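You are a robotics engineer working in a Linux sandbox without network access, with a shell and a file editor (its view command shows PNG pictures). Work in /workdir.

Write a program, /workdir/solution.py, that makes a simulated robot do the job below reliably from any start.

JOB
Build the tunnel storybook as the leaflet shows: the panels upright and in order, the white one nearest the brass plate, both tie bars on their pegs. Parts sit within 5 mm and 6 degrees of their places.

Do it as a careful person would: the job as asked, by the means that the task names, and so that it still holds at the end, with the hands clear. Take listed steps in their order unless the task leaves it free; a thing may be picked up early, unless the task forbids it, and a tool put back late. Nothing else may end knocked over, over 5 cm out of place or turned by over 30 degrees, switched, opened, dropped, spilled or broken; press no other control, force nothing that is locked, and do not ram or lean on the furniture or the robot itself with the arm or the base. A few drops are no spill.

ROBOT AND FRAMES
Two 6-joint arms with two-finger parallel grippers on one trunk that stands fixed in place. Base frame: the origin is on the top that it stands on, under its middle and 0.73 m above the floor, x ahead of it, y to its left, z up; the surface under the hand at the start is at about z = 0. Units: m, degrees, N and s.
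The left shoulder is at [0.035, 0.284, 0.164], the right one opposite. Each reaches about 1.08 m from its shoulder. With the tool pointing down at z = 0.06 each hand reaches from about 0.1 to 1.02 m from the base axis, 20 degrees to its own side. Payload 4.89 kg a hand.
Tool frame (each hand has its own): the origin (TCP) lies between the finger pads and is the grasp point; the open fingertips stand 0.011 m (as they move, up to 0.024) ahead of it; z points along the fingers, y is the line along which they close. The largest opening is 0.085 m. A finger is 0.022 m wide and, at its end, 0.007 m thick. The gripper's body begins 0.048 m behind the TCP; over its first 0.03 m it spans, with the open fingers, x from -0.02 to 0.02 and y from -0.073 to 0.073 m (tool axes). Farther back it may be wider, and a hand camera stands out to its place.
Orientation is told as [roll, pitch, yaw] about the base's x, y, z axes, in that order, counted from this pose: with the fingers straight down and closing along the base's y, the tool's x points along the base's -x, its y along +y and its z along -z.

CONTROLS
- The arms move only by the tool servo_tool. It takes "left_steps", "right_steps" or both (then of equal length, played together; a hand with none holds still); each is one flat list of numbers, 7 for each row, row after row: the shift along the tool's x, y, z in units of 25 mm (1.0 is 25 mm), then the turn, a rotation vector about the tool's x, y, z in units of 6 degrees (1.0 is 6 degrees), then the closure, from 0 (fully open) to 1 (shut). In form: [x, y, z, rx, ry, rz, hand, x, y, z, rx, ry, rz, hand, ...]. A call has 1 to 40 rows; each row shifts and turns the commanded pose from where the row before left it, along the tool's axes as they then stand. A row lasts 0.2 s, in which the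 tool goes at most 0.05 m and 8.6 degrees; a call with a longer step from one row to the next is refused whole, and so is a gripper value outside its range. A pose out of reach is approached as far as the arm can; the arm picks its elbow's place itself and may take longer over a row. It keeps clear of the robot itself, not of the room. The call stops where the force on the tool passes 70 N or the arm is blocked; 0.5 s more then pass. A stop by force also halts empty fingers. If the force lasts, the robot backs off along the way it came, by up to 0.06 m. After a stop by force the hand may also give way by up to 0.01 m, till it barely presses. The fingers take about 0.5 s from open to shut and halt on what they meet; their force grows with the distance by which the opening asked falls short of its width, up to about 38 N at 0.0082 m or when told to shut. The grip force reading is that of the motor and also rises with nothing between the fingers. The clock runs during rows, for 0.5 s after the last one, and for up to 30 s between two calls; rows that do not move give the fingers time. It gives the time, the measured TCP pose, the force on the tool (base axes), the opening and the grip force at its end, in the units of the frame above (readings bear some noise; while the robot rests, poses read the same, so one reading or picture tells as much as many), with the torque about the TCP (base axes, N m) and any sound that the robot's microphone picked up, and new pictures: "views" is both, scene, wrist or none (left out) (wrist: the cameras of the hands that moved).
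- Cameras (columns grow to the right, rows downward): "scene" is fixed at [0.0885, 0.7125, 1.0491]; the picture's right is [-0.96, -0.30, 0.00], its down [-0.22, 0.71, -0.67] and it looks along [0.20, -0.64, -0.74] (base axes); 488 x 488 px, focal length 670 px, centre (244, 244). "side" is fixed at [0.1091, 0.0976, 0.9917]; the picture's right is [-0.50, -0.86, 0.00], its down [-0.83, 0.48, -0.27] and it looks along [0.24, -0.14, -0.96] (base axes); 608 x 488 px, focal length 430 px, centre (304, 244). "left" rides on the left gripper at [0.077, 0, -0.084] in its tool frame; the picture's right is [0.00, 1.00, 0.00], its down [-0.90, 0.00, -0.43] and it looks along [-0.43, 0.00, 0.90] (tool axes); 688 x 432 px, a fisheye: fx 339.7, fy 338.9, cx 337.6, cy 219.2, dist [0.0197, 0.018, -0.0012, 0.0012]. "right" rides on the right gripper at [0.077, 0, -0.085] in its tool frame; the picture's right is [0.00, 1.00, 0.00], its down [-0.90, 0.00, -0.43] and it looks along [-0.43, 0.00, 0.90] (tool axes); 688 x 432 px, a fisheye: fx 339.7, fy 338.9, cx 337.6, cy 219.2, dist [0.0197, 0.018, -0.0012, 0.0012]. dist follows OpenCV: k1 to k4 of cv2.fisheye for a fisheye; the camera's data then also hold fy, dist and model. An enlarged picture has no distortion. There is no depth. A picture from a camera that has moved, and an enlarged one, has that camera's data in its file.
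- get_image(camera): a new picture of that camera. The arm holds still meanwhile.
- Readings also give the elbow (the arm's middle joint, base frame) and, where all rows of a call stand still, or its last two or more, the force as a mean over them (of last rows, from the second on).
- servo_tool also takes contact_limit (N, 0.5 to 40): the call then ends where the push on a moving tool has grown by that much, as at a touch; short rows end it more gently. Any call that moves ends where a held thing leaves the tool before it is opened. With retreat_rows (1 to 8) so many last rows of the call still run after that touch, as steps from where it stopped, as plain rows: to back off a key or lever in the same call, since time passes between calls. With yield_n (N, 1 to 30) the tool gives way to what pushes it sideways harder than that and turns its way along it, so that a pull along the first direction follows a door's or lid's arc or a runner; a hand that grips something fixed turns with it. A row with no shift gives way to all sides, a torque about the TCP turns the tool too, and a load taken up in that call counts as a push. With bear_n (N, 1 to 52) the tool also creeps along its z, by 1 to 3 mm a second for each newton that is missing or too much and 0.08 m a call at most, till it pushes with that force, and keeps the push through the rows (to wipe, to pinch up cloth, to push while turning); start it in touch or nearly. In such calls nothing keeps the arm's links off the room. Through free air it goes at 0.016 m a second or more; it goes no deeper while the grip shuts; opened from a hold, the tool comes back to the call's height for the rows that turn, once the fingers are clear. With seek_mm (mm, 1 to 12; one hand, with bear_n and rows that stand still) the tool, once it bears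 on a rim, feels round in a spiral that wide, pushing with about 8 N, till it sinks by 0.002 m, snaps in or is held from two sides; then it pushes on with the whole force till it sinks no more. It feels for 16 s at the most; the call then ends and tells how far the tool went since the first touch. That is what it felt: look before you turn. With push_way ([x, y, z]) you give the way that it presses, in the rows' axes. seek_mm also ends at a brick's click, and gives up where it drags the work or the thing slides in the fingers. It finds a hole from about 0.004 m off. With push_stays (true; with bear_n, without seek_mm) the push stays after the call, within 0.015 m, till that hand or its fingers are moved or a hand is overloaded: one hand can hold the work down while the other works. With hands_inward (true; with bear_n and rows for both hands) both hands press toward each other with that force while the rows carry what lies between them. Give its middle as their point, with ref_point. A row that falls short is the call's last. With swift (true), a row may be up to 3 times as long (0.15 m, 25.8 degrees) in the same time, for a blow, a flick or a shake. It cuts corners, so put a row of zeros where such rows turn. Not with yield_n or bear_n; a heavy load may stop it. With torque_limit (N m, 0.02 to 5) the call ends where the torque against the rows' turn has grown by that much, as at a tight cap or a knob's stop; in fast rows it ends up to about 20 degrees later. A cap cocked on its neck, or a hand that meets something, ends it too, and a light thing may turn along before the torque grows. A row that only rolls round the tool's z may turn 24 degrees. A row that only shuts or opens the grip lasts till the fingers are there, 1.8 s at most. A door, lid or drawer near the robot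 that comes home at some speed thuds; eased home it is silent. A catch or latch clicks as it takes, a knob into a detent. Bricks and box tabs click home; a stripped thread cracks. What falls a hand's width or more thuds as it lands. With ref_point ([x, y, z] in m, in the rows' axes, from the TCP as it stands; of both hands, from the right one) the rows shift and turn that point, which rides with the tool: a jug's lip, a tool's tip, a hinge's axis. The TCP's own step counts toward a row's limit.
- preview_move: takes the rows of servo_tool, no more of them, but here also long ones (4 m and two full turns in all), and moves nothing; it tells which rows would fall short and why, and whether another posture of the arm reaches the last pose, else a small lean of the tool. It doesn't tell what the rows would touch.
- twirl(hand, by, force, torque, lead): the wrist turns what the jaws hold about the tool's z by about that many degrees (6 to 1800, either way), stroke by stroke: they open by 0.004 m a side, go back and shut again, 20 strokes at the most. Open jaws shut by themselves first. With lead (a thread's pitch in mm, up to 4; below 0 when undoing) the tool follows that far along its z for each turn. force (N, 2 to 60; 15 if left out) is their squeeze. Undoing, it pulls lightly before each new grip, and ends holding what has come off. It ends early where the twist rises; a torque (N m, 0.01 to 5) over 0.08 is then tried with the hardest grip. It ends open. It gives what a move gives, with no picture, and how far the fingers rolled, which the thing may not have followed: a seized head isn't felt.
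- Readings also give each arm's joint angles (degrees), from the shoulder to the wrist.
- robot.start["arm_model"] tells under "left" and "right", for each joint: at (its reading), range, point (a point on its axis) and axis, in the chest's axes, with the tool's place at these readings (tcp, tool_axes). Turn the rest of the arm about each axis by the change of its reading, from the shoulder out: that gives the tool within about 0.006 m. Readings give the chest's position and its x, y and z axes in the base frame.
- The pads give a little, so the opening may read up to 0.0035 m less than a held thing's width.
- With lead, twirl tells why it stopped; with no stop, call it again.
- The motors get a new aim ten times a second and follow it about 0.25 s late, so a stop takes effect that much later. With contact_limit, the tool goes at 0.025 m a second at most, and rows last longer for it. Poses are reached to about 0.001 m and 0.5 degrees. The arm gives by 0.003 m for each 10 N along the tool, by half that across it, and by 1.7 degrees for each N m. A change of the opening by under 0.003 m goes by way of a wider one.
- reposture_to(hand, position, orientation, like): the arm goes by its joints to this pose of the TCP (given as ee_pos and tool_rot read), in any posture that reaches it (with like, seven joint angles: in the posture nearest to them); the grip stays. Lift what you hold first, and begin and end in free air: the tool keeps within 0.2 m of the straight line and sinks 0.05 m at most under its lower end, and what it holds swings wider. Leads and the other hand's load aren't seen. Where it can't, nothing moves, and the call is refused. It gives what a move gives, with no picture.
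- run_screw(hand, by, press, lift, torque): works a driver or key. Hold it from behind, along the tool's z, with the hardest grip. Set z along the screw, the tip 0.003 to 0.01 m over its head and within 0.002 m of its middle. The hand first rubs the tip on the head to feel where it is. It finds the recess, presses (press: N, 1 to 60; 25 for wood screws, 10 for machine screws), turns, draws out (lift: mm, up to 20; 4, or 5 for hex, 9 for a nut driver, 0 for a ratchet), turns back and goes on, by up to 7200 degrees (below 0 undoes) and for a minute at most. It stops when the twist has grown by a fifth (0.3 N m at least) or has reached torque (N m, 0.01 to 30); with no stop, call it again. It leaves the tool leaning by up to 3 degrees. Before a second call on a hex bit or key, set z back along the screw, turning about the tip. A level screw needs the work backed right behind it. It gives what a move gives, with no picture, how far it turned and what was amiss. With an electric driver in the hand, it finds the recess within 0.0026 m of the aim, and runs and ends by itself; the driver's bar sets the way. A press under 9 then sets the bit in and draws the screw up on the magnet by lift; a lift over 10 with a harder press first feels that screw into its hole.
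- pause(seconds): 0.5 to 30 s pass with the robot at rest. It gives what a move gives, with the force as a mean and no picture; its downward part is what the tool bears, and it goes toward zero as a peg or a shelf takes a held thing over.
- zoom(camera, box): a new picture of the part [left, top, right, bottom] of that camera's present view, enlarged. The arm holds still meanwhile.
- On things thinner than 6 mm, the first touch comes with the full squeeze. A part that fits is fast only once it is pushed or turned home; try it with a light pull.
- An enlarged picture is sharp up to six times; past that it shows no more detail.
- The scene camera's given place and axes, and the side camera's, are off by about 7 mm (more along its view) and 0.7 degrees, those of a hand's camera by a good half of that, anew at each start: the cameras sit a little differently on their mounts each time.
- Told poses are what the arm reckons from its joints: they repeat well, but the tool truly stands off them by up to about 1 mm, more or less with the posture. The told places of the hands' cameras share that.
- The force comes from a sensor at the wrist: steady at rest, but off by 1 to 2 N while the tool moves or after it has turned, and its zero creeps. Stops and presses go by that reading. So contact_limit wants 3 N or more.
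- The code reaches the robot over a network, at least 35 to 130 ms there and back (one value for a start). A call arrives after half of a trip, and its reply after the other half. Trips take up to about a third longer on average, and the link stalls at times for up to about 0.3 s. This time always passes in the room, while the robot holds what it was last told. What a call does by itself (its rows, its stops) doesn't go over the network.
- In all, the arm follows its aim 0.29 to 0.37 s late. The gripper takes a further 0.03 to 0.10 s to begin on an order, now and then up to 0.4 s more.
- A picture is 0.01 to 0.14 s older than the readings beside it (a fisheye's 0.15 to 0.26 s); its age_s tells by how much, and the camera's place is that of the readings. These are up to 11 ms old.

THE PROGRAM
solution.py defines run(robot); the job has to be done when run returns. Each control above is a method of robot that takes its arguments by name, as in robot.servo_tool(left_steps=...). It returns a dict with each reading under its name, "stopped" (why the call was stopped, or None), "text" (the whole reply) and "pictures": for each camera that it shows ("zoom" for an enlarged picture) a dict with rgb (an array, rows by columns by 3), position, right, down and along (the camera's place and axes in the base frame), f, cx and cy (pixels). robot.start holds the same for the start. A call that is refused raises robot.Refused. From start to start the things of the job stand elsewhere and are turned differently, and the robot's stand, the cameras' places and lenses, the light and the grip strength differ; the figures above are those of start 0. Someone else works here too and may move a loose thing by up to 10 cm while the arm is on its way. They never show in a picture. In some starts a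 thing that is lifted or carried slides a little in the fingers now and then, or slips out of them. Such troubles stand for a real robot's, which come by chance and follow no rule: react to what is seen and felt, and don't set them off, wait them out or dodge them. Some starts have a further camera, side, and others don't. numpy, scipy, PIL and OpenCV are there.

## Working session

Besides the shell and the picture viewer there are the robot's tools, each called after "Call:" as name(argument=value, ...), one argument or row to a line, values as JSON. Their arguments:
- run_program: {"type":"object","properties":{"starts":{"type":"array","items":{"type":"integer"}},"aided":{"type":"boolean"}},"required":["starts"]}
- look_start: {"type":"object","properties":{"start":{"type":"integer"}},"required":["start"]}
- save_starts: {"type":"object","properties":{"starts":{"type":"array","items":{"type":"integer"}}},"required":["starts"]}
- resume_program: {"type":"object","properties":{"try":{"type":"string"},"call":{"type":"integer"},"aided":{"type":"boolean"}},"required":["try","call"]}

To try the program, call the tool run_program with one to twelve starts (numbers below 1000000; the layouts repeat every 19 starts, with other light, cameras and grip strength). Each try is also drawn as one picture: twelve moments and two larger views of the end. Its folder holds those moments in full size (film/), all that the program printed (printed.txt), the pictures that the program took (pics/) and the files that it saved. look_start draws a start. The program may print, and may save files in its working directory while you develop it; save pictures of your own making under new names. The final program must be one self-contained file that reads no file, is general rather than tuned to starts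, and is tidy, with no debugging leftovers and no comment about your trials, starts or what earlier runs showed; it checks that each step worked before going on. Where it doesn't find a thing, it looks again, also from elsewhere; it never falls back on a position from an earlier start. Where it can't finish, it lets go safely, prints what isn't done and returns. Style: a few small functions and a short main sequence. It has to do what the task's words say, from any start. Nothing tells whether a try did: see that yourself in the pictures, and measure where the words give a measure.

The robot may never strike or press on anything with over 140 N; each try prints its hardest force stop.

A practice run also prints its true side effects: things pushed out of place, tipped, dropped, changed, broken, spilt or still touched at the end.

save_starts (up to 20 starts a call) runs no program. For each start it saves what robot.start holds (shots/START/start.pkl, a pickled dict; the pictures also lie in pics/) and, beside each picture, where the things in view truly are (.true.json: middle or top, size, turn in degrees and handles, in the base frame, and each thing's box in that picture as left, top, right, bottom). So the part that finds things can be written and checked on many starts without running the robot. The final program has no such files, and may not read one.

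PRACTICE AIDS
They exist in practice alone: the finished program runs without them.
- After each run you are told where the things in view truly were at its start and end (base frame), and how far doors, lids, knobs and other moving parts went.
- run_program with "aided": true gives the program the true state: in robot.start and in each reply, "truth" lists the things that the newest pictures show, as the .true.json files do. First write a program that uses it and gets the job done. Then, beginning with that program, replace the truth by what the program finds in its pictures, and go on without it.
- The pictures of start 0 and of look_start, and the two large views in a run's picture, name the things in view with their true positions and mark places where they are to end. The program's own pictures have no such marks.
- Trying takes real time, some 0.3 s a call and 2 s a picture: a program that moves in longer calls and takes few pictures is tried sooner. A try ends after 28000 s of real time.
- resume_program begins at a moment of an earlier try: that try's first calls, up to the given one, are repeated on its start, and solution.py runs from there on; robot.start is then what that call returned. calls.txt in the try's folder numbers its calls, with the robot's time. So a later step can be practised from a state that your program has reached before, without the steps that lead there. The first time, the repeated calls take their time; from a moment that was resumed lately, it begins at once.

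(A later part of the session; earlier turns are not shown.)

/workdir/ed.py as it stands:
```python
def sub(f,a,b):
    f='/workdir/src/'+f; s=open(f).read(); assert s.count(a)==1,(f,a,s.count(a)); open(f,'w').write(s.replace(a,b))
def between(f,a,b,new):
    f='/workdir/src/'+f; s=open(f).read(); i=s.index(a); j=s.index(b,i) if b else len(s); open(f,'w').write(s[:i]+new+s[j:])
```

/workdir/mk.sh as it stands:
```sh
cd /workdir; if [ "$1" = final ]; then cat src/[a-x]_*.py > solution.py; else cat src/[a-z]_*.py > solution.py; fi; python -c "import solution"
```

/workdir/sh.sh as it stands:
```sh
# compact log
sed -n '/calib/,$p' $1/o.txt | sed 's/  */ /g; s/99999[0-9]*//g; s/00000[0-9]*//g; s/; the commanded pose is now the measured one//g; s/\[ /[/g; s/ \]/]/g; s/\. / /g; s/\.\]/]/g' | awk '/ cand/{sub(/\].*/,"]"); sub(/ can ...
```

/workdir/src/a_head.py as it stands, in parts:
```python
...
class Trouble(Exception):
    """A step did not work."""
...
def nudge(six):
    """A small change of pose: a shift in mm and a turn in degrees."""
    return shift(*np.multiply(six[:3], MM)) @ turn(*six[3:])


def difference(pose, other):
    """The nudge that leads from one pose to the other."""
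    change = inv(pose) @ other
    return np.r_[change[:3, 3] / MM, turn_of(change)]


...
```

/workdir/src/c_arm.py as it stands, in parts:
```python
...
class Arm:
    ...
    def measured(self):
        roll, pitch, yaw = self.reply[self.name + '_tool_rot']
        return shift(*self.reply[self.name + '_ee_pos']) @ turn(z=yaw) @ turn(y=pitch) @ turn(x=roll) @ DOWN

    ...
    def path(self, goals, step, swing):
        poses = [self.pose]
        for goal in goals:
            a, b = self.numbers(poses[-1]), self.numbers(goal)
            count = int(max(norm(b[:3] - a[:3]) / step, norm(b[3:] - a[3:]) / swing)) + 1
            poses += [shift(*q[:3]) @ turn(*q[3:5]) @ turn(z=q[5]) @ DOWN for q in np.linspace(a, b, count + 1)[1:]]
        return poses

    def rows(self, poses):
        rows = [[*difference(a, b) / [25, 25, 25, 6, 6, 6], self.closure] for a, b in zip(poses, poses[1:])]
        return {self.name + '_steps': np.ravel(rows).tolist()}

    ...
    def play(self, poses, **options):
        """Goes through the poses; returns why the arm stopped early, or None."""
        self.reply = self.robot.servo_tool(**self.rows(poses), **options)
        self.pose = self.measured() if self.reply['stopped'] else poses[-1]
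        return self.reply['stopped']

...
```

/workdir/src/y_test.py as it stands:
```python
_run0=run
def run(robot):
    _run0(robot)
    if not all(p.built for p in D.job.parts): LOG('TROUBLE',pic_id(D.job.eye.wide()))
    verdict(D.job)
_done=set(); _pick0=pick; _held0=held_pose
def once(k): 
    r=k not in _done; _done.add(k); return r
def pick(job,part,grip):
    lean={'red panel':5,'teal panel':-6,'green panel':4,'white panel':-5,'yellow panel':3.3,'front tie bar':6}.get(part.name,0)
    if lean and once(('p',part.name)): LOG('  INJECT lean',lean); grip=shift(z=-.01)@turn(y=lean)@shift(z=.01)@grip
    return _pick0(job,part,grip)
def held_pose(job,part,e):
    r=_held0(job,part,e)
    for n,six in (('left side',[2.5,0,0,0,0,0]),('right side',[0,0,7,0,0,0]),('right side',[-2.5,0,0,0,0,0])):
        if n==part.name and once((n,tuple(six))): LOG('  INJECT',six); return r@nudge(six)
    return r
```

```bash
cd /workdir && for s in 69 76 79; do sh sh.sh runs/046_start$s | grep "INJECT\|VERDICT" | sed 's/ r[0-9.]* f[0-9.]*//g; s/seen [0-9]* \[[^]]*\] |//g' | cut -c1-520; echo; done
```

```text
# 34 front tie bar |  grip [-0 -0 1] | INJECT lean 6 | SLID 43 [-0.5 0.7 -1.3 0.1 -6] w 14.0 z 0.220 | held 45 [-1.6 -9 0] err [-1.1 -0.7 -7.1 -0.1 6] | touch 1 9.7 | MOVED 48 dark tie bar [[0.172, -0.094, 0.005], [0.137, 0.015, 0.013]] -> [0.137, 0.016, 0.005] -120.0 0 | 
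# 52 left side |  grip [-0 -0 1] | INJECT [2.5, 0, 0, 0, 0, 0] | held 63 [1.6 0.1 0] err [2.2 1 0.3 -0.1 0] | touch 1 29.4 | SEEK : [-0.0022, 0.0007, -0.0196] |c | touch 1 9.4 | 
# 72 right side |  grip [-0 -0 1] | INJECT [0, 0, 7, 0, 0, 0] | held 83 [-0.9 6.6 0] err [-0.1 -0.4 7.9 0 0] | touch 1 16.5 | INJECT [-2.5, 0, 0, 0, 0, 0] | held 89 [-3.4 -0.4 0] err [-2.8 -0.9 0.3 0 0] | touch 1 29.8 | SEEK : [-0.0019, 0.0009, -0.0182] |c | touch 1 11.3 | 
# 114 red panel |  grip [-0 -0 1] | INJECT lean 5 | SLID 121 [4.3 0.1 -0.3 -0.3 -0] w 2.0 z 0.099 | SLID 123 [4.3 0.5 -0.2 -0 -5] w 2.0 z 0.259 | held 123 [0 0 0] err [-4.3 -0.5 0.2 0 5] | touch 1 98.4 | ! 126 put it does not go in | SLID 127 [3.7 -0.3 -7.1 -0.2 -4] w 2.0 z 0.259 | touch 1 124.1 | SEEK : [0.0033, -0.0004, -0.0143] |c |  grip [-0 -0 1] | SLID 139 [0.2 -0.5 -4.3 -0.2 -0] w 2.0 z 0.259 | held 140 [0 0 0] err [-0.3 -0.8 6.9 -0.1 0] | SLID 142 [0.9 0.6 -7.7 0.1 -0] w 2.0 z 0.134 | touch 1 17.3 | 
# 179 teal panel |  grip [-0 -0 1] | INJECT lean -6 | SLID 186 [-4.5 0.9 -0.3 0.4 -0] w 2.0 z 0.099 | SLID 188 [-4.3 0.6 -0.3 0.3 -6] w 2.0 z 0.259 | held 188 [0 0 0] err [4.3 -0.6 0.3 -0.3 6] | touch 1 96.4 | ! 191 put it does not go in | touch 1 120.7 | SEEK : [0.0023, 0.0007, -0.0149] |ch | MOVED 195 teal painted panel [[0.335, 0.191, 0.058]] -> [0.334, 0.187, 0.051] -94.0 0 |  grip [-0 -0 1] | held 205 [0 0 0] err [-0.5 -0.5 0.2 -0.4 0] | touch 1 10.1 | 
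# 212 yellow panel |  grip [-0 -0 1] | INJECT lean 3.3 | SLID 221 [2.6 0 -0.9 0.3 -3] w 2.0 z 0.259 | held 221 [0 0 0] err [-2.6 -0 0.9 -0.3 3] | touch 1 35.6 | MOVED 224 yellow painted panel [[0.315, -0.061, 0.104]] -> [0.315, -0.062, 0.078] -90.0 0 | 
# 228 green panel |  grip [-0 -0 1] | INJECT lean 4 | SLID 237 [2.8 0.5 -0.6 -0.1 -4] w 2.0 z 0.259 | held 237 [0 0 0] err [-2.8 -0.5 0.6 0.1 4] | touch 1 42.4 | ! 240 put it does not go in | SLID 242 [2.8 0.9 -3.9 0.3 -5] w 2.0 z 0.123 | touch 1 122.9 | SEEK : [-0.001, -0.0004, -0.0147] |c |  grip [-0 -0 1] | STOP 253 stopped in row 8 (left hand): the held thing left the tool | SLID 253 [0.7 2.8 -119.8 -0.2 -2] w 0.0 z 0.219 | ! 253 pick stopped in row 8 (left hand): the held thing left the tool |  grip [-0 -0 1] 
# 270 white panel |  grip [-0 -0 1] | INJECT lean -5 | SLID 279 [-2.5 0.8 -1.2 -0.1 -5] w 2.0 z 0.259 | held 279 [0 0 0] err [2.5 -0.8 1.2 0.1 5] | touch 1 98.2 | ! 282 put it does not go in | touch 1 105.2 |  grip [-0 -0 1] | SLID 295 [-0.1 0.1 -4.8 -0 -0] w 2.0 z 0.259 | held 295 [0 0 0] err [0.1 -0.1 4.8 0 0] | touch 1 14.5 | 
# 320 front tie bar |  grip [-0 -0 1] | held 331 [0 0.3 0] err [-1.4 -0.4 0.3 0.1 0] | touch 1 11.5 | VERDICT OK 1.1 [] |

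# 52 left side |  grip [-0 -0 1] | INJECT [2.5, 0, 0, 0, 0, 0] | held 63 [2.2 -1.4 0] err [2.6 -0.3 -1 0 0] | touch 1 27.6 | SLID 66 [-2.3 0 -0.4 -0.4 -5] w 14.0 z 0.143 | SEEK : [-0.0055, 0.0002, -0.0049] |c | held 71 [-2.3 1.6 0] err [0.3 0.2 2.3 0.4 4] | touch 1 25.9 | SLID 74 [-4.2 -0.3 0.8 1 -9] w 14.0 z 0.139 | SEEK : [-0.003, -0.0028, -0.0036] |c | ! 79 held_pose it does not sit squarely in the fingers | ! 79 put it does not sit squarely in the fingers | touch 1 126.3 | SLID 82 [-3.1 0.8 0.4 0.5 -6] w 14.0 z
# 104 right side |  grip [0 0 -1] | INJECT [0, 0, 7, 0, 0, 0] | held 115 [-1.2 8 0] err [-0.2 -0.5 8.3 -0.1 1] | touch 1 37.3 | SEEK : [0.0003, 0.0001, -0.0192] |ch | touch 1 17.7 | INJECT [-2.5, 0, 0, 0, 0, 0] | held 123 [-3.5 -0.3 0] err [-3.2 -0.8 0.1 -0.2 0] | touch 1 28.0 | SEEK : [-0.0026, 0.0001, -0.0185] |c | touch 1 9.2 | 
# 148 red panel |  grip [0 0 -1] | INJECT lean 5 | SLID 157 [2.7 0.3 0.5 0.1 -5] w 2.0 z 0.259 | held 157 [0 0 0] err [-2.7 -0.3 -0.5 -0.1 5] | SLID 159 [6 -0.3 1.1 0.1 -13] w 2.0 z 0.209 | touch 1 92.6 | ! 160 put it does not go in | touch 1 124.3 | SEEK : [0.0034, 0.0003, -0.0155] |ch | MOVED 164 red painted panel [[0.315, -0.279, 0.061]] -> [0.315, -0.274, 0.051] -93.0 2 |  grip [0 0 -1] | held 174 [0 0 0] err [-0.5 0.1 0.4 0 0] | touch 1 9.4 | 
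# 213 teal panel |  grip [0 0 -1] | INJECT lean -6 | SLID 220 [-4.1 0.4 -0 0.3 -0] w 2.0 z 0.099 | SLID 222 [-3.8 0 -0.2 0.3 -6] w 2.0 z 0.259 | held 222 [0 0 0] err [3.8 -0 0.2 -0.3 6] | SLID 224 [-6.5 -0.5 0.6 0.3 -13] w 2.0 z 0.210 | touch 1 94.1 | ! 225 put it does not go in | touch 1 123.4 | SLID 228 [-5.8 0.5 0.5 0.3 -10] w 2.0 z 0.108 | SEEK : [-0.0002, -0.0031, -0.0156] | | MOVED 229 teal painted panel [[0.409, 0.132, 0.06]] -> [0.408, 0.124, 0.051] -102.0 0 |  grip [0 0 -1] | held 239 [0 0 0] err [0.5 0.2 
# 246 yellow panel |  grip [0 0 -1] | INJECT lean 3.3 | SLID 255 [1.8 -0.5 -0.2 0.2 -3] w 2.0 z 0.259 | held 255 [0 0 0] err [-1.8 0.5 0.2 -0.2 3] | touch 1 94.7 | ! 258 put it does not go in | touch 1 117.4 | SEEK : [-0.0008, -0.0002, -0.0148] | |  grip [0 0 -1] | held 272 [0 0 0] err [-1.3 -0.1 0.8 0 0] | touch 1 10.3 | 
# 279 green panel |  grip [0 0 -1] | INJECT lean 4 | SLID 288 [1.5 -0.6 -0.2 0.3 -4] w 2.0 z 0.259 | held 288 [0 0 0] err [-1.5 0.6 0.2 -0.3 4] | touch 1 33.0 | MOVED 291 green painted panel [[0.297, -0.062, 0.101]] -> [0.298, -0.063, 0.078] -91.0 0 | 
# 295 white panel |  grip [0 0 -1] | INJECT lean -5 | SLID 302 [-3.2 -1.1 0.4 0.3 -1] w 2.0 z 0.099 | SLID 304 [-3.7 -0.9 0.8 0.1 -5] w 2.0 z 0.259 | held 304 [0 0 0] err [3.7 0.9 -0.8 -0.1 5] | SLID 306 [-5.9 -0.6 0.8 0.1 -9] w 2.0 z 0.213 | touch 1 96.9 | ! 307 put it does not go in | touch 1 120.6 | SEEK : [0.0033, -0.0005, -0.0158] |c | MOVED 311 white painted panel [[0.358, -0.293, 0.058]] -> [0.358, -0.3, 0.051] -94.0 1 |  grip [0 0 -1] | held 321 [0 0 0] err [1.3 0.4 0.1 -0.4 0] | touch 1 10.1 | 
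# 346 front tie bar |  grip [17 -8 -1] | INJECT lean 6 | touch 1 2.5 | SLID 370 [0.5 -0.6 -3.1 -0.4 -0] w 14.0 z 0.026 | SLID 372 [-0.4 -0.4 -2.7 0.2 -6] w 14.0 z 0.221 | held 374 [2 1.6 0] err [2.7 -0.2 4.7 -0.2 6] | SLID 376 [-0.6 0.3 -1.2 0.3 -0] w 14.0 z 0.153 | touch 1 12.3 | VERDICT OK 2.2 [] |

# 34 front tie bar |  grip [-0 -0 1] | INJECT lean 6 | SLID 43 [-0.6 0.6 -0.8 -0 -6] w 14.0 z 0.220 | held 45 [-1.1 -2.1 0] err [-0.3 -0 -1.4 0.1 6] | touch 1 15.2 | held 51 [-1.8 -0.8 0] err [-0.8 -0.2 -0.2 0.1 5] | SLID 53 [-0.7 0.2 0.3 -0 -3] w 14.0 z 0.030 | touch 1 14.9 | held 57 [-1.4 -3.3 0] err [-1.2 -0.2 -3.6 0.1 3] | touch 1 9.3 | 
# 64 left side |  grip [-0 -0 1] | INJECT [2.5, 0, 0, 0, 0, 0] | held 75 [2.4 0.7 0] err [1.5 0.1 0.6 -0.1 1] | touch 1 29.7 | SEEK : [-0.0035, 0.0001, -0.0191] |c | touch 1 10.3 | 
# 84 right side |  grip [0 0 -1] | INJECT [0, 0, 7, 0, 0, 0] | held 95 [0.3 7.9 0] err [0.6 0 7.9 0.1 1] | touch 1 18.1 | INJECT [-2.5, 0, 0, 0, 0, 0] | held 101 [-1.4 0.1 0] err [-1.8 0.1 0.2 -0.2 0] | touch 1 30.0 | SEEK : [-0.0021, 0.0009, -0.0197] |c | touch 1 10.2 | 
# 126 red panel |  grip [-0 -0 1] | INJECT lean 5 | SLID 133 [4 0.3 0.2 0.3 -0] w 2.0 z 0.099 | SLID 135 [3.1 0.8 0.1 0.1 -5] w 2.0 z 0.259 | held 135 [0 0 0] err [-3.1 -0.8 -0.1 -0.1 5] | touch 1 92.7 | ! 138 put it does not go in | touch 1 103.3 |  grip [-0 -0 1] | held 151 [0 0 0] err [0.4 -0.7 0.4 0 0] | touch 1 10.0 | 
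# 190 teal panel |  grip [-0 -0 1] | INJECT lean -6 | SLID 197 [-3.3 -0.3 -0.5 -0.5 -0] w 2.0 z 0.099 | SLID 199 [-3.4 0.5 -0.9 0.1 -6] w 2.0 z 0.259 | held 199 [0 0 0] err [3.4 -0.5 0.9 -0.1 6] | touch 1 97.0 | ! 202 put it does not go in | touch 1 120.8 | SEEK : [0.0006, -0.0015, -0.0148] |c | MOVED 206 teal painted panel [[0.466, 0.128, 0.058]] -> [0.466, 0.124, 0.051] -97.0 0 |  grip [-0 -0 1] | held 216 [0 0 0] err [-0.4 0.1 0.7 0.1 0] | touch 1 10.1 | 
# 223 yellow panel |  grip [-0 -0 1] | INJECT lean 3.3 | SLID 231 [3.5 0.9 0.4 -0.5 -0] w 2.0 z 0.259 | SLID 232 [1.7 0.5 0.9 -0 -3] w 2.0 z 0.259 | held 232 [0 0 0] err [-1.7 -0.5 -0.9 0 3] | touch 1 26.7 | MOVED 235 yellow painted panel [[0.365, -0.112, 0.095]] -> [0.365, -0.112, 0.078] -90.0 0 | 
# 239 green panel |  grip [-0 -0 1] | INJECT lean 4 | SLID 248 [2.8 0.8 -0.5 0.1 -4] w 2.0 z 0.259 | held 248 [0 0 0] err [-2.8 -0.8 0.5 -0.1 4] | touch 1 50.8 | ! 251 put it does not go in | touch 1 103.1 |  grip [-0 -0 1] | held 264 [0 0 0] err [-0.5 -0.1 0.1 -0.1 0] | touch 1 10.0 | 
# 271 white panel |  grip [-0 -0 1] | INJECT lean -5 | SLID 280 [-2.4 0.3 0.4 -0.1 -5] w 2.0 z 0.259 | held 280 [0 0 0] err [2.4 -0.3 -0.4 0.1 5] | touch 1 97.9 | ! 283 put it does not go in | touch 1 119.0 | SEEK : [0.0019, 0.0012, -0.0154] |ch |  grip [-0 -0 1] | held 297 [0 0 0] err [-0.4 -0.3 1.3 0 0] | touch 1 10.6 | 
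# 322 front tie bar |  grip [0 0 -1] | MOVED 328 dark tie bar [[0.456, -0.113, 0.131], [0.185, -0.001, 0.005]] -> [0.143, 0.026, 0.005] 179.0 0 | touch 1 8.6 | ! 328 pick the fingers met something on their way | seen 335 None | front tie bar [1 0 0 1 0];  grip [0 0 -1] | held 362 [-0.1 0.7 0] err [0.4 0.1 0 0.1 0] | touch 1 10.5 | VERDICT OK 1.0 [] |
```

```bash
cd /workdir; cat > solution.py <<'E'
def run(robot):
    s=robot.start; print(s['t'],s['left_ee_pos'],s['left_gripper_width'],s['left_contact_force'],s['stopped'])
E
cat pr.sh; sh pr.sh 040_start69 1 200; cat runs/040_start69/printed.txt
```

```text
awk -v a=$2 -v b=$3 '{d=$2-p; p=$2; if ($1>=a && $1<=b && $4 !~ /prev/) {if ($4 ~ /zoom/) printf "Z%s ",$1; else printf "%.1f ",d}}' runs/$1/calls.txt; echo
3.6 4.7 1.4 1.3 0.1 2.1 0.1 2.0 0.1 2.0 0.1 2.3 0.1 4.6 Z20 4.0 Z22 2.2 Z24 3.7 Z26 2.1 Z28 4.2 Z30 2.1 Z32 2.4 Z34 2.2 Z37 1.5 6.5 1.5 3.0 3.0 1.3 Z45 2.3 2.4 1.6 2.9 1.4 Z52 2.8 Z55 1.8 2.6 1.6 2.8 3.7 1.4 Z63 2.1 2.7 1.6 1.9 1.6 Z70 3.0 Z73 1.7 2.7 1.5 2.8 4.4 1.3 Z81 2.1 2.8 1.6 1.9 1.6 Z88 3.6 Z91 2.0 3.4 1.6 2.7 2.8 1.5 5.7 1.4 2.0 1.5 Z104 2.7 Z107 2.0 3.4 1.6 2.7 2.6 1.5 5.6 1.3 2.0 1.6 Z120 2.8 Z123 1.9 3.5 1.5 2.8 2.7 1.6 5.7 1.4 2.0 1.5 Z136 2.6 Z139 1.9 3.5 1.9 2.8 2.3 1.6 5.7 1.4 1.9 1.6 Z152 2.6 Z155 2.0 3.4 1.6 2.7 2.6 1.5 5.7 1.3 2.0 1.5 Z168 2.8 Z171 2.0 3.4 1.6 2.7 2.8 1.6 5.7 1.3 2.0 1.6 Z184 2.8 Z187 1.9 3.4 1.6 2.8 2.7 1.6 2.0 1.8 3.7 6.4 17.4 1.8 
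green panel: it does not go in
Stopped: the green panel was not found
Not in place: green panel, white panel, back tie bar, front tie bar
```

Call:
resume_program(
  try="040_start69",
  call=52,
)

```text
start 69: the program ran to its end; ended at 107 s after 0 calls; force stops 1, the hardest at 70 N; side effects: none; picture: runs/047_start69/film.png
truly, at the start (base frame, m): black pleated side middle [0.385, 0.191, 0.069], turned 176.0 degrees; black pleated side middle [0.448, -0.27, 0.069], turned -153.0 degrees; white painted panel middle [0.364, -0.314, 0.051], turned -63.0 degrees; green painted panel middle [0.201, 0.205, 0.051], turned -94.0 degrees; yellow painted panel middle [0.284, -0.355, 0.051], turned -63.0 degrees; teal painted panel middle [0.336, 0.194, 0.051], turned -94.0 degrees; pink painted panel middle [0.404, -0.293, 0.051], turned -63.0 degrees; blue painted panel middle [0.246, 0.201, 0.051], turned -94.0 degrees; red painted panel middle [0.324, -0.334, 0.051], turned -63.0 degrees; orange painted panel middle [0.291, 0.198, 0.051], turned -94.0 degrees; dark tie bar middle [0.172, -0.094, 0.005], turned -98.0 degrees; dark tie bar middle [0.483, -0.068, 0.005], turned -76.0 degrees; storybook leaflet middle [0.624, -0.062, 0.133], turned -90.0 degrees; brown front cover middle [0.49, 0.442, 0.014], turned -90.0 degrees; dark wooden plinth middle [0.34, -0.062, 0.019], turned -90.0 degrees; orange page flap middle [0.405, 0.42, 0.012], turned to -0.0 degrees (shut 180.0, open 0.0)
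truly, at the end (base frame, m): black pleated side middle [0.385, 0.191, 0.069], turned 176.0 degrees; black pleated side middle [0.448, -0.27, 0.069], turned -153.0 degrees; white painted panel middle [0.364, -0.314, 0.051], turned -63.0 degrees; green painted panel middle [0.201, 0.205, 0.051], turned -94.0 degrees; yellow painted panel middle [0.284, -0.355, 0.051], turned -63.0 degrees; teal painted panel middle [0.336, 0.194, 0.051], turned -94.0 degrees; pink painted panel middle [0.404, -0.293, 0.051], turned -63.0 degrees; blue painted panel middle [0.246, 0.201, 0.051], turned -94.0 degrees; red painted panel middle [0.324, -0.334, 0.051], turned -63.0 degrees; orange painted panel middle [0.291, 0.198, 0.051], turned -94.0 degrees; dark tie bar middle [0.172, -0.094, 0.005], turned -98.0 degrees; dark tie bar middle [0.135, 0.013, 0.005], turned -120.0 degrees; dark wooden plinth middle [0.34, -0.062, 0.019], turned -90.0 degrees; slotted rack middle [0.299, 0.197, 0.01], turned -94.0 degrees; slotted rack middle [0.371, -0.31, 0.01], turned -63.0 degrees
truly, parts that move: orange page flap turns from 180 (shut) to 0 (open) degrees: -0 at the start, -0 to -0 on the way, -0 at the end; purple page flap turns from 180 (shut) to 0 (open) degrees: -0 at the start, -0 to -0 on the way, -0 at the end
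107.0 [0.1243, -0.0061, 0.1847] 0.0851 [0.4, 0.3, 0.2] None
```

Call:
resume_program(
  try="040_start69",
  call=41,
)

```text
start 69: the program ran to its end; ended at 89 s after 0 calls; force stops 0; side effects: tb bar is still touched; picture: runs/048_start69/film.png
truly, at the start (base frame, m): black pleated side middle [0.385, 0.191, 0.069], turned 176.0 degrees; black pleated side middle [0.448, -0.27, 0.069], turned -153.0 degrees; white painted panel middle [0.364, -0.314, 0.051], turned -63.0 degrees; green painted panel middle [0.201, 0.205, 0.051], turned -94.0 degrees; yellow painted panel middle [0.284, -0.355, 0.051], turned -63.0 degrees; teal painted panel middle [0.336, 0.194, 0.051], turned -94.0 degrees; pink painted panel middle [0.404, -0.293, 0.051], turned -63.0 degrees; blue painted panel middle [0.246, 0.201, 0.051], turned -94.0 degrees; red painted panel middle [0.324, -0.334, 0.051], turned -63.0 degrees; orange painted panel middle [0.291, 0.198, 0.051], turned -94.0 degrees; dark tie bar middle [0.172, -0.094, 0.005], turned -98.0 degrees; dark tie bar middle [0.483, -0.068, 0.005], turned -76.0 degrees; storybook leaflet middle [0.624, -0.062, 0.133], turned -90.0 degrees; brown front cover middle [0.49, 0.442, 0.014], turned -90.0 degrees; dark wooden plinth middle [0.34, -0.062, 0.019], turned -90.0 degrees; orange page flap middle [0.405, 0.42, 0.012], turned to -0.0 degrees (shut 180.0, open 0.0)
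truly, at the end (base frame, m): black pleated side middle [0.385, 0.191, 0.069], turned 176.0 degrees; black pleated side middle [0.448, -0.27, 0.069], turned -153.0 degrees; white painted panel middle [0.364, -0.314, 0.051], turned -63.0 degrees; green painted panel middle [0.201, 0.205, 0.051], turned -94.0 degrees; yellow painted panel middle [0.284, -0.355, 0.051], turned -63.0 degrees; teal painted panel middle [0.336, 0.194, 0.051], turned -94.0 degrees; pink painted panel middle [0.404, -0.293, 0.051], turned -63.0 degrees; blue painted panel middle [0.246, 0.201, 0.051], turned -94.0 degrees; red painted panel middle [0.324, -0.334, 0.051], turned -63.0 degrees; orange painted panel middle [0.291, 0.198, 0.051], turned -94.0 degrees; dark tie bar middle [0.172, -0.094, 0.005], turned -98.0 degrees; dark tie bar middle [0.484, -0.068, 0.005], turned -76.0 degrees; storybook leaflet middle [0.624, -0.062, 0.133], turned -90.0 degrees; dark wooden plinth middle [0.34, -0.062, 0.019], turned -90.0 degrees; slotted rack middle [0.371, -0.31, 0.01], turned -63.0 degrees; slotted rack middle [0.299, 0.197, 0.01], turned -94.0 degrees
truly, parts that move: orange page flap turns from 180 (shut) to 0 (open) degrees: -0 at the start, -0 to -0 on the way, -0 at the end
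88.8 [0.4845, -0.0683, 0.025] 0.014 [0.9, 0.5, 1.7] None
```

Call:
resume_program(
  try="040_start69",
  call=47,
)

```text
start 69: the program ran to its end; ended at 101 s after 0 calls; force stops 1, the hardest at 70 N; side effects: tb bar is still touched; picture: runs/049_start69/film.png
truly, at the start (base frame, m): black pleated side middle [0.385, 0.191, 0.069], turned 176.0 degrees; black pleated side middle [0.448, -0.27, 0.069], turned -153.0 degrees; white painted panel middle [0.364, -0.314, 0.051], turned -63.0 degrees; green painted panel middle [0.201, 0.205, 0.051], turned -94.0 degrees; yellow painted panel middle [0.284, -0.355, 0.051], turned -63.0 degrees; teal painted panel middle [0.336, 0.194, 0.051], turned -94.0 degrees; pink painted panel middle [0.404, -0.293, 0.051], turned -63.0 degrees; blue painted panel middle [0.246, 0.201, 0.051], turned -94.0 degrees; red painted panel middle [0.324, -0.334, 0.051], turned -63.0 degrees; orange painted panel middle [0.291, 0.198, 0.051], turned -94.0 degrees; dark tie bar middle [0.172, -0.094, 0.005], turned -98.0 degrees; dark tie bar middle [0.483, -0.068, 0.005], turned -76.0 degrees; storybook leaflet middle [0.624, -0.062, 0.133], turned -90.0 degrees; brown front cover middle [0.49, 0.442, 0.014], turned -90.0 degrees; dark wooden plinth middle [0.34, -0.062, 0.019], turned -90.0 degrees; orange page flap middle [0.405, 0.42, 0.012], turned to -0.0 degrees (shut 180.0, open 0.0)
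truly, at the end (base frame, m): black pleated side middle [0.385, 0.191, 0.069], turned 176.0 degrees; black pleated side middle [0.448, -0.27, 0.069], turned -153.0 degrees; white painted panel middle [0.364, -0.314, 0.051], turned -63.0 degrees; green painted panel middle [0.201, 0.205, 0.051], turned -94.0 degrees; yellow painted panel middle [0.284, -0.355, 0.051], turned -63.0 degrees; teal painted panel middle [0.336, 0.194, 0.051], turned -94.0 degrees; pink painted panel middle [0.404, -0.293, 0.051], turned -63.0 degrees; blue painted panel middle [0.246, 0.201, 0.051], turned -94.0 degrees; red painted panel middle [0.324, -0.334, 0.051], turned -63.0 degrees; orange painted panel middle [0.291, 0.198, 0.051], turned -94.0 degrees; dark tie bar middle [0.172, -0.094, 0.005], turned -98.0 degrees; dark tie bar middle [0.134, 0.013, 0.005], turned -120.0 degrees; dark wooden plinth middle [0.34, -0.062, 0.019], turned -90.0 degrees; slotted rack middle [0.299, 0.197, 0.01], turned -94.0 degrees; slotted rack middle [0.371, -0.31, 0.01], turned -63.0 degrees; purple fold-up page middle [0.21, 0.442, 0.012], turned -90.0 degrees
truly, parts that move: orange page flap turns from 180 (shut) to 0 (open) degrees: -0 at the start, -0 to -0 on the way, -0 at the end; purple page flap turns from 180 (shut) to 0 (open) degrees: -0 at the start, -0 to -0 on the way, -0 at the end
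100.9 [0.1352, 0.0126, 0.025] 0.014 [0.0, 0.3, 0.8] stopped in row 5 (left hand): the force on the tool passed its limit at 70 N (the readings are from after the stop); the commanded pose is now the measured one
```

```bash
cd /workdir && sh pr.sh 040_start76 34 70;  sh pr.sh 040_start76 196 260
```

```text
Z34 2.2 Z37 1.6 6.4 1.6 3.0 2.8 1.3 Z45 2.4 2.4 1.5 3.0 1.4 Z52 2.8 Z55 1.8 2.7 1.5 2.8 4.0 1.3 Z63 2.2 2.8 1.6 1.9 1.6 Z70 
1.3 2.2 1.8 Z200 2.3 Z203 1.9 3.4 1.6 2.8 2.4 1.6 5.7 1.4 1.9 1.8 Z216 1.8 Z219 1.6 6.4 1.6 3.0 2.3 1.4 Z227 1.7 2.4 1.6 1.6 1.7 Z234 3.1 Z237 1.8 6.4 1.5 3.2 2.7 1.4 
```

```bash
cd /workdir && python - <<'E'
from ed import *
between('c_arm.py','    def play(self','    def feel_round','''    def play(self, poses, **options):
        """Goes through the poses; returns why the arm stopped early, or None."""
        for first in range(0, len(poses) - 1, 40):
            self.reply = self.robot.servo_tool(**self.rows(poses[first:first + 41]), **options)
            if self.reply['stopped']:
                break
        self.pose = self.measured() if self.reply['stopped'] else poses[-1]
        return self.reply['stopped']

    def move(self, *goals, opening=None, step=0.04):
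        if opening is not None:
            self.closure = 1 - opening / 85
        if self.play(self.path([*goals, goals[-1], goals[-1]], step, 7.5)):
            raise Trouble(self.reply['stopped'])
        miss = difference(self.pose, self.measured())
        self.pose = self.pose @ nudge(miss * (1 if norm(miss) > 2.5 else 0.25))

    def touch(self, goal, force):
        """Creeps to the goal; returns whether something stopped the hand on the way."""
        return bool(self.play(self.path([goal], 0.0025, 3), contact_limit=force))

''')
E
cp y_keep.txt src/y_test.py; sh mk.sh
```

```text
(no output)
```

Call:
run_program(
  starts=[69,76,81,82,83,84],
  aided=true,
)

```text
start 69: the program ran to its end; ended at 554 s after 264 calls; force stops 0; side effects: none; picture: runs/050_start69/film.png
truly, at the start (base frame, m): black pleated side middle [0.385, 0.191, 0.069], turned 176.0 degrees; black pleated side middle [0.448, -0.27, 0.069], turned -153.0 degrees; white painted panel middle [0.364, -0.314, 0.051], turned -63.0 degrees; green painted panel middle [0.201, 0.205, 0.051], turned -94.0 degrees; yellow painted panel middle [0.284, -0.355, 0.051], turned -63.0 degrees; teal painted panel middle [0.336, 0.194, 0.051], turned -94.0 degrees; pink painted panel middle [0.404, -0.293, 0.051], turned -63.0 degrees; blue painted panel middle [0.246, 0.201, 0.051], turned -94.0 degrees; red painted panel middle [0.324, -0.334, 0.051], turned -63.0 degrees; orange painted panel middle [0.291, 0.198, 0.051], turned -94.0 degrees; dark tie bar middle [0.172, -0.094, 0.005], turned -98.0 degrees; dark tie bar middle [0.483, -0.068, 0.005], turned -76.0 degrees; storybook leaflet middle [0.624, -0.062, 0.133], turned -90.0 degrees; brown front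 cover middle [0.49, 0.442, 0.014], turned -90.0 degrees; dark wooden plinth middle [0.34, -0.062, 0.019], turned -90.0 degrees; orange page flap middle [0.405, 0.42, 0.012], turned to -0.0 degrees (shut 180.0, open 0.0)
truly, at the end (base frame, m): black pleated side middle [0.34, -0.004, 0.076], turned -90.0 degrees; black pleated side middle [0.341, -0.121, 0.076], turned 90.0 degrees; white painted panel middle [0.282, -0.062, 0.078], turned -90.0 degrees; green painted panel middle [0.299, -0.062, 0.078], turned -90.0 degrees; yellow painted panel middle [0.316, -0.061, 0.078], turned -90.0 degrees; teal painted panel middle [0.333, -0.062, 0.078], turned -90.0 degrees; pink painted panel middle [0.35, -0.062, 0.078], turned -90.0 degrees; blue painted panel middle [0.366, -0.062, 0.078], turned -90.0 degrees; red painted panel middle [0.384, -0.062, 0.078], turned -90.0 degrees; orange painted panel middle [0.401, -0.062, 0.078], turned -90.0 degrees; dark tie bar middle [0.405, -0.062, 0.131], turned -90.0 degrees; dark tie bar middle [0.275, -0.062, 0.131], turned -90.0 degrees; dark wooden plinth middle [0.341, -0.062, 0.019], turned -90.0 degrees; slotted rack middle [0.373, -0.309, 0.01], turned -63.0 degrees; storybook leaflet middle [0.624, -0.062, 0.133], turned -90.0 degrees; slotted rack middle [0.301, 0.197, 0.01], turned -95.0 degrees
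truly, parts that move: orange page flap turns from 180 (shut) to 0 (open) degrees: -0 at the start, -0 to -0 on the way, -0 at the end; purple page flap turns from 180 (shut) to 0 (open) degrees: -0 at the start, -0 to -0 on the way, -0 at the end
The storybook is built.

start 76: the program ran to its end; ended at 633 s after 320 calls; force stops 0; side effects: none; picture: runs/050_start76/film.png
truly, at the start (base frame, m): black pleated side middle [0.457, 0.128, 0.069], turned 167.0 degrees; black pleated side middle [0.452, -0.294, 0.069], turned 176.0 degrees; white painted panel middle [0.357, -0.288, 0.051], turned -94.0 degrees; green painted panel middle [0.277, 0.169, 0.051], turned -103.0 degrees; yellow painted panel middle [0.268, -0.283, 0.051], turned -94.0 degrees; teal painted panel middle [0.409, 0.139, 0.051], turned -103.0 degrees; pink painted panel middle [0.402, -0.291, 0.051], turned -94.0 degrees; blue painted panel middle [0.321, 0.159, 0.051], turned -103.0 degrees; red painted panel middle [0.312, -0.286, 0.051], turned -94.0 degrees; orange painted panel middle [0.365, 0.149, 0.051], turned -103.0 degrees; dark tie bar middle [0.167, -0.347, 0.005], turned 80.0 degrees; dark tie bar middle [0.473, -0.094, 0.005], turned 80.0 degrees; storybook leaflet middle [0.624, -0.062, 0.133], turned -90.0 degrees; slotted rack middle [0.373, 0.147, 0.01], turned -103.0 degrees; dark wooden plinth middle [0.34, -0.062, 0.019], turned -90.0 degrees; slotted rack middle [0.365, -0.289, 0.01], turned -94.0 degrees
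truly, at the end (base frame, m): black pleated side middle [0.341, -0.004, 0.076], turned -90.0 degrees; black pleated side middle [0.34, -0.121, 0.076], turned 90.0 degrees; white painted panel middle [0.282, -0.062, 0.078], turned -90.0 degrees; green painted panel middle [0.299, -0.063, 0.078], turned -90.0 degrees; yellow painted panel middle [0.316, -0.062, 0.078], turned -90.0 degrees; teal painted panel middle [0.333, -0.063, 0.078], turned -90.0 degrees; pink painted panel middle [0.349, -0.063, 0.078], turned -90.0 degrees; blue painted panel middle [0.366, -0.063, 0.078], turned -90.0 degrees; red painted panel middle [0.383, -0.063, 0.078], turned -90.0 degrees; orange painted panel middle [0.4, -0.062, 0.078], turned -90.0 degrees; dark tie bar middle [0.275, -0.062, 0.131], turned 90.0 degrees; dark tie bar middle [0.404, -0.062, 0.131], turned 90.0 degrees; dark wooden plinth middle [0.341, -0.062, 0.019], turned -90.0 degrees; slotted rack middle [0.368, 0.148, 0.01], turned -103.0 degrees; slotted rack middle [0.365, -0.289, 0.01], turned -94.0 degrees; storybook leaflet middle [0.624, -0.062, 0.133], turned -90.0 degrees
truly, parts that move: orange page flap turns from 180 (shut) to 0 (open) degrees: -0 at the start, -0 to -0 on the way, -0 at the end; purple page flap turns from 180 (shut) to 0 (open) degrees: -0 at the start, -0 to -0 on the way, -0 at the end
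front tie bar: it does not sit squarely in the fingers
The storybook is built.

start 81: the program ran to its end; ended at 535 s after 249 calls; force stops 0; side effects: none; picture: runs/050_start81/film.png
truly, at the start (base frame, m): black pleated side middle [0.424, 0.15, 0.069], turned -178.0 degrees; black pleated side middle [0.441, -0.252, 0.069], turned -166.0 degrees; white painted panel middle [0.349, -0.275, 0.051], turned -76.0 degrees; green painted panel middle [0.24, 0.143, 0.051], turned -88.0 degrees; yellow painted panel middle [0.261, -0.296, 0.051], turned -76.0 degrees; teal painted panel middle [0.375, 0.148, 0.051], turned -88.0 degrees; pink painted panel middle [0.393, -0.264, 0.051], turned -76.0 degrees; blue painted panel middle [0.285, 0.145, 0.051], turned -88.0 degrees; red painted panel middle [0.305, -0.285, 0.051], turned -76.0 degrees; orange painted panel middle [0.33, 0.147, 0.051], turned -88.0 degrees; dark tie bar middle [0.134, -0.261, 0.005], turned 61.0 degrees; dark tie bar middle [0.143, -0.025, 0.005], turned 98.0 degrees; storybook leaflet middle [0.608, -0.098, 0.133], turned -88.0 degrees; dark wooden plinth middle [0.34, -0.062, 0.019], turned -90.0 degrees; slotted rack middle [0.357, -0.273, 0.01], turned -76.0 degrees; brown front cover middle [0.49, 0.442, 0.014], turned -90.0 degrees
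truly, at the end (base frame, m): black pleated side middle [0.34, -0.122, 0.076], turned 90.0 degrees; black pleated side middle [0.341, -0.005, 0.076], turned -90.0 degrees; white painted panel middle [0.281, -0.063, 0.078], turned -90.0 degrees; green painted panel middle [0.299, -0.063, 0.078], turned -90.0 degrees; yellow painted panel middle [0.316, -0.063, 0.078], turned -90.0 degrees; teal painted panel middle [0.333, -0.063, 0.078], turned -90.0 degrees; pink painted panel middle [0.35, -0.063, 0.078], turned -90.0 degrees; blue painted panel middle [0.367, -0.063, 0.078], turned -90.0 degrees; red painted panel middle [0.383, -0.063, 0.078], turned -90.0 degrees; orange painted panel middle [0.401, -0.063, 0.078], turned -90.0 degrees; dark tie bar middle [0.275, -0.063, 0.131], turned 90.0 degrees; dark tie bar middle [0.405, -0.063, 0.131], turned 89.0 degrees; dark wooden plinth middle [0.341, -0.063, 0.019], turned -90.0 degrees; slotted rack middle [0.358, -0.272, 0.01], turned -77.0 degrees; slotted rack middle [0.339, 0.147, 0.01], turned -88.0 degrees; storybook leaflet middle [0.608, -0.098, 0.133], turned -88.0 degrees
truly, parts that move: orange page flap turns from 180 (shut) to 0 (open) degrees: -0 at the start, -0 to -0 on the way, -0 at the end; purple page flap turns from 180 (shut) to 0 (open) degrees: -0 at the start, -0 to -0 on the way, -0 at the end
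The storybook is built.

start 82: the program ran to its end; ended at 553 s after 264 calls; force stops 0; side effects: none; picture: runs/050_start82/film.png
truly, at the start (base frame, m): black pleated side middle [0.368, 0.201, 0.069], turned -150.0 degrees; black pleated side middle [0.389, -0.282, 0.069], turned -176.0 degrees; white painted panel middle [0.294, -0.288, 0.051], turned -86.0 degrees; green painted panel middle [0.207, 0.109, 0.051], turned -60.0 degrees; yellow painted panel middle [0.205, -0.294, 0.051], turned -86.0 degrees; teal painted panel middle [0.324, 0.176, 0.051], turned -60.0 degrees; pink painted panel middle [0.339, -0.285, 0.051], turned -86.0 degrees; blue painted panel middle [0.246, 0.131, 0.051], turned -60.0 degrees; red painted panel middle [0.249, -0.291, 0.051], turned -86.0 degrees; orange painted panel middle [0.285, 0.154, 0.051], turned -60.0 degrees; dark tie bar middle [0.162, -0.086, 0.005], turned 151.0 degrees; dark tie bar middle [0.475, -0.056, 0.005], turned -98.0 degrees; storybook leaflet middle [0.617, 0.008, 0.133], turned -89.0 degrees; dark wooden plinth middle [0.34, -0.062, 0.019], turned -90.0 degrees; slotted rack middle [0.302, -0.288, 0.01], turned -86.0 degrees; brown front cover middle [0.49, 0.442, 0.014], turned -90.0 degrees
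truly, at the end (base frame, m): black pleated side middle [0.34, -0.121, 0.076], turned 90.0 degrees; black pleated side middle [0.341, -0.004, 0.076], turned -90.0 degrees; white painted panel middle [0.282, -0.063, 0.078], turned -90.0 degrees; green painted panel middle [0.299, -0.062, 0.078], turned -90.0 degrees; yellow painted panel middle [0.316, -0.062, 0.078], turned -90.0 degrees; teal painted panel middle [0.333, -0.062, 0.078], turned -90.0 degrees; pink painted panel middle [0.35, -0.063, 0.078], turned -90.0 degrees; blue painted panel middle [0.367, -0.063, 0.078], turned -90.0 degrees; red painted panel middle [0.384, -0.063, 0.078], turned -90.0 degrees; orange painted panel middle [0.4, -0.063, 0.078], turned -90.0 degrees; dark tie bar middle [0.275, -0.062, 0.131], turned 90.0 degrees; dark tie bar middle [0.405, -0.062, 0.131], turned -90.0 degrees; dark wooden plinth middle [0.341, -0.063, 0.019], turned -90.0 degrees; slotted rack middle [0.301, -0.288, 0.01], turned -86.0 degrees; slotted rack middle [0.293, 0.158, 0.01], turned -60.0 degrees; storybook leaflet middle [0.617, 0.008, 0.133], turned -89.0 degrees
truly, parts that move: purple page flap turns from 180 (shut) to 0 (open) degrees: -0 at the start, -0 to -0 on the way, -0 at the end; orange page flap turns from 180 (shut) to 0 (open) degrees: -0 at the start, -0 to -0 on the way, -0 at the end
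The storybook is built.

start 83: the program ran to its end; ended at 586 s after 285 calls; force stops 0; side effects: none; picture: runs/050_start83/film.png
truly, at the start (base frame, m): black pleated side middle [0.449, 0.186, 0.069], turned -169.0 degrees; black pleated side middle [0.376, -0.261, 0.069], turned -154.0 degrees; white painted panel middle [0.291, -0.303, 0.051], turned -64.0 degrees; green painted panel middle [0.267, 0.152, 0.051], turned -79.0 degrees; yellow painted panel middle [0.21, -0.343, 0.051], turned -64.0 degrees; teal painted panel middle [0.4, 0.177, 0.051], turned -79.0 degrees; pink painted panel middle [0.331, -0.283, 0.051], turned -64.0 degrees; blue painted panel middle [0.311, 0.16, 0.051], turned -79.0 degrees; red painted panel middle [0.25, -0.323, 0.051], turned -64.0 degrees; orange painted panel middle [0.356, 0.168, 0.051], turned -79.0 degrees; dark tie bar middle [0.193, -0.043, 0.005], turned -90.0 degrees; dark tie bar middle [0.483, -0.103, 0.005], turned -102.0 degrees; storybook leaflet middle [0.617, -0.106, 0.133], turned -90.0 degrees; brown front cover middle [0.49, 0.442, 0.014], turned -90.0 degrees; dark wooden plinth middle [0.34, -0.062, 0.019], turned -90.0 degrees; orange page flap middle [0.405, 0.42, 0.012], turned to -0.0 degrees (shut 180.0, open 0.0)
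truly, at the end (base frame, m): black pleated side middle [0.341, -0.12, 0.076], turned 90.0 degrees; black pleated side middle [0.341, -0.004, 0.076], turned -90.0 degrees; white painted panel middle [0.282, -0.062, 0.078], turned -90.0 degrees; green painted panel middle [0.298, -0.062, 0.078], turned -90.0 degrees; yellow painted panel middle [0.316, -0.062, 0.078], turned -90.0 degrees; teal painted panel middle [0.332, -0.062, 0.078], turned -90.0 degrees; pink painted panel middle [0.35, -0.062, 0.078], turned -90.0 degrees; blue painted panel middle [0.367, -0.062, 0.078], turned -90.0 degrees; red painted panel middle [0.384, -0.062, 0.078], turned -90.0 degrees; orange painted panel middle [0.4, -0.062, 0.078], turned -90.0 degrees; dark tie bar middle [0.406, -0.062, 0.131], turned -90.0 degrees; dark tie bar middle [0.276, -0.062, 0.131], turned -90.0 degrees; dark wooden plinth middle [0.341, -0.062, 0.019], turned -90.0 degrees; slotted rack middle [0.298, -0.299, 0.01], turned -64.0 degrees; storybook leaflet middle [0.617, -0.106, 0.133], turned -90.0 degrees; slotted rack middle [0.364, 0.17, 0.01], turned -79.0 degrees
truly, parts that move: orange page flap turns from 180 (shut) to 0 (open) degrees: -0 at the start, -0 to -0 on the way, -0 at the end; purple page flap turns from 180 (shut) to 0 (open) degrees: -0 at the start, -0 to -0 on the way, -0 at the end
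The storybook is built.

start 84: the program ran to its end; ended at 548 s after 264 calls; force stops 0; side effects: none; picture: runs/050_start84/film.png
truly, at the start (base frame, m): black pleated side middle [0.377, 0.147, 0.069], turned -174.0 degrees; black pleated side middle [0.428, -0.307, 0.069], turned 176.0 degrees; white painted panel middle [0.334, -0.3, 0.051], turned -94.0 degrees; green painted panel middle [0.194, 0.127, 0.051], turned -84.0 degrees; yellow painted panel middle [0.244, -0.293, 0.051], turned -94.0 degrees; teal painted panel middle [0.328, 0.141, 0.051], turned -84.0 degrees; pink painted panel middle [0.379, -0.303, 0.051], turned -94.0 degrees; blue painted panel middle [0.238, 0.132, 0.051], turned -84.0 degrees; red painted panel middle [0.289, -0.296, 0.051], turned -94.0 degrees; orange painted panel middle [0.283, 0.136, 0.051], turned -84.0 degrees; dark tie bar middle [0.203, -0.065, 0.005], turned -102.0 degrees; dark tie bar middle [0.515, -0.041, 0.005], turned 90.0 degrees; storybook leaflet middle [0.663, -0.075, 0.133], turned -86.0 degrees; dark wooden plinth middle [0.39, -0.062, 0.019], turned -90.0 degrees; slotted rack middle [0.342, -0.3, 0.01], turned -94.0 degrees; orange page flap middle [0.455, 0.42, 0.012], turned to -0.0 degrees (shut 180.0, open 0.0)
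truly, at the end (base frame, m): black pleated side middle [0.391, -0.004, 0.076], turned -90.0 degrees; black pleated side middle [0.391, -0.121, 0.076], turned 90.0 degrees; white painted panel middle [0.332, -0.062, 0.078], turned -90.0 degrees; green painted panel middle [0.349, -0.063, 0.078], turned -90.0 degrees; yellow painted panel middle [0.366, -0.062, 0.078], turned -90.0 degrees; teal painted panel middle [0.383, -0.063, 0.078], turned -90.0 degrees; pink painted panel middle [0.4, -0.063, 0.078], turned -90.0 degrees; blue painted panel middle [0.416, -0.062, 0.078], turned -90.0 degrees; red painted panel middle [0.433, -0.063, 0.078], turned -90.0 degrees; orange painted panel middle [0.45, -0.063, 0.078], turned -90.0 degrees; dark tie bar middle [0.325, -0.063, 0.131], turned -90.0 degrees; dark tie bar middle [0.454, -0.064, 0.131], turned 90.0 degrees; dark wooden plinth middle [0.391, -0.063, 0.019], turned -90.0 degrees; slotted rack middle [0.341, -0.3, 0.01], turned -94.0 degrees; slotted rack middle [0.291, 0.137, 0.01], turned -84.0 degrees; storybook leaflet middle [0.663, -0.075, 0.133], turned -86.0 degrees
truly, parts that move: orange page flap turns from 180 (shut) to 0 (open) degrees: -0 at the start, -0 to -0 on the way, -0 at the end; purple page flap turns from 180 (shut) to 0 (open) degrees: -0 at the start, -0 to -0 on the way, -0 at the end
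The storybook is built.
```

```bash
cd /workdir; sh mk.sh final; cp solution.py old/final_v4.py; sh mk.sh; for s in 69 76 81 82 83 84; do echo "== $s"; sh sh.sh runs/050_start$s | grep "SLID\|SEEK\|STOP\|VERDICT\| ! \|MOVED\|RACK" | sed 's/ r[0-9.]* f[0-9.]*//g; s/seen [0-9]* \[[^]]*\] |//g' | cut -c1-700; done
```

```text
== 69
# 123 blue panel |  grip [-0 -0 1] | held 132 [0 0 0] err [0.2 -0.5 0.6 -0.2 0] | SLID 133 [-0.2 0.2 -4.4 0.2 -0] w 2.0 z 0.243 | touch 1 14.2 | 
# 140 pink panel |  grip [-0 -0 1] | held 149 [0 0 0] err [-0 -0.3 0.8 0.1 0] | SLID 150 [0.2 0.2 -8.2 -0.2 -0] w 2.0 z 0.243 | touch 1 17.7 | 
# 157 teal panel |  grip [-0 -0 1] | SLID 166 [0.8 0.2 -6.7 0.2 -0] w 2.0 z 0.259 | held 166 [0 0 0] err [-0.8 -0.2 6.7 -0.2 0] | touch 1 16.3 | 
# 208 white panel |  grip [-0 -0 1] | SLID 217 [0.7 0.1 -6.2 -0 -1] w 2.0 z 0.259 | held 217 [0 0 0] err [-0.7 -0.1 6.2 0 1] | touch 1 15.8 | 
# 244 front tie bar |  grip [-0 -0 1] | touch 1 -0.5 | held 256 [-0.2 0.5 0] err [-1.5 0.1 1.4 0 1] | touch 1 10.2 | VERDICT OK 1.2 [] |
== 76
# 244 front tie bar |  grip [17 -8 -1] | MOVED 267 dark tie bar [[0.167, -0.347, 0.005], [0.405, -0.062, 0.131]] -> [0.179, -0.25, 0.005] 81.0 0 | SLID 269 [100.5 2.9 -0.5 2.3 -0] w 14.0 z 0.026 | ! 273 held_pose it does not sit squarely in the fingers | ! 273 put it does not sit squarely in the fingers | touch 1 26.0 | seen 284 None | front tie bar [-1.1 0.9 0 1 0];  grip [0 0 -1] | held 312 [-0.2 1 0] err [-1 -0.1 1.1 -0.1 0] | touch 1 10.9 | VERDICT OK 2.0 [] |
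== 81
# 34 left side |  grip [-0 -0 1] | held 45 [0.4 -0.7 0] err [0.1 -0.3 -0.5 -0.1 1] | touch 1 29.8 | SEEK : [0.0003, 0.0015, -0.02] |ches | touch 1 10.0 | 
# 54 right side |  grip [-0 -0 1] | held 65 [-0.1 -1.2 0] err [-1.7 -0.1 -1.2 -0.1 0] | touch 1 27.0 | SEEK : [-0.0033, -0.0008, 0.0005] |c | touch 1 8.4 | 
# 229 front tie bar |  grip [-0 -0 1] | held 241 [0.1 1.8 0] err [-0.2 0.5 0.3 -0.2 2] | touch 1 10.2 | VERDICT OK 1.0 [] |
== 82
# 89 orange panel |  grip [-0 -0 1] | held 98 [0 0 0] err [1.5 -0.4 -0.3 0 0] | SLID 101 [-1 -0.2 -6.1 -0 -0] w 2.2 z 0.132 | touch 1 15.6 | 
# 244 front tie bar |  grip [-0 -0 1] | touch 1 -0.3 | held 256 [-0.7 0.5 0] err [-0.2 -0.3 0.1 -0.2 1] | touch 1 10.3 | VERDICT OK 1.4 [] |
== 83
# 90 right side |  grip [-0 -0 1] | held 101 [-0.4 -0.1 0] err [0.6 0.2 1.1 -0.2 0] | touch 1 30.2 | SEEK : [-0.0004, -0.0005, -0.0199] | | touch 1 10.2 | 
# 265 front tie bar |  grip [-0 -0 1] | touch 1 -0.2 | held 277 [0.1 0.7 0] err [0.2 -0.4 1.3 -0.1 1] | touch 1 10.2 | VERDICT OK 0.7 [] |
== 84
# 71 right side |  grip [0 0 -1] | SLID 79 [1.4 -0.6 -6.1 -0.5 -0] w 13.8 z 0.277 | held 82 [1.3 -5.1 0] err [-0 -0.1 0.4 -0.1 0] | touch 1 10.3 | 
# 89 orange panel |  grip [-0 -0 1] | held 98 [0 0 0] err [-0.7 0.3 1.6 0.2 0] | SLID 101 [0.6 -0 -4.7 -0.2 -0] w 2.0 z 0.131 | touch 1 14.6 | 
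# 244 front tie bar |  grip [-0 -0 1] | held 256 [0.6 1.1 0] err [-0.5 0.1 0 -0.1 0] | touch 1 10.2 | VERDICT OK 2.2 [] |
```

```bash
cd /workdir && sh mk.sh final && awk 'length>120' solution.py; wc -l solution.py; grep -n "open(\|pickle\|LOG\|truth" solution.py; python -m pyflakes solution.py 2>&1 | head; cmp solution.py old/final_v4.py && echo same
```

```text
870 solution.py
python3.13: No module named pyflakes
same
```

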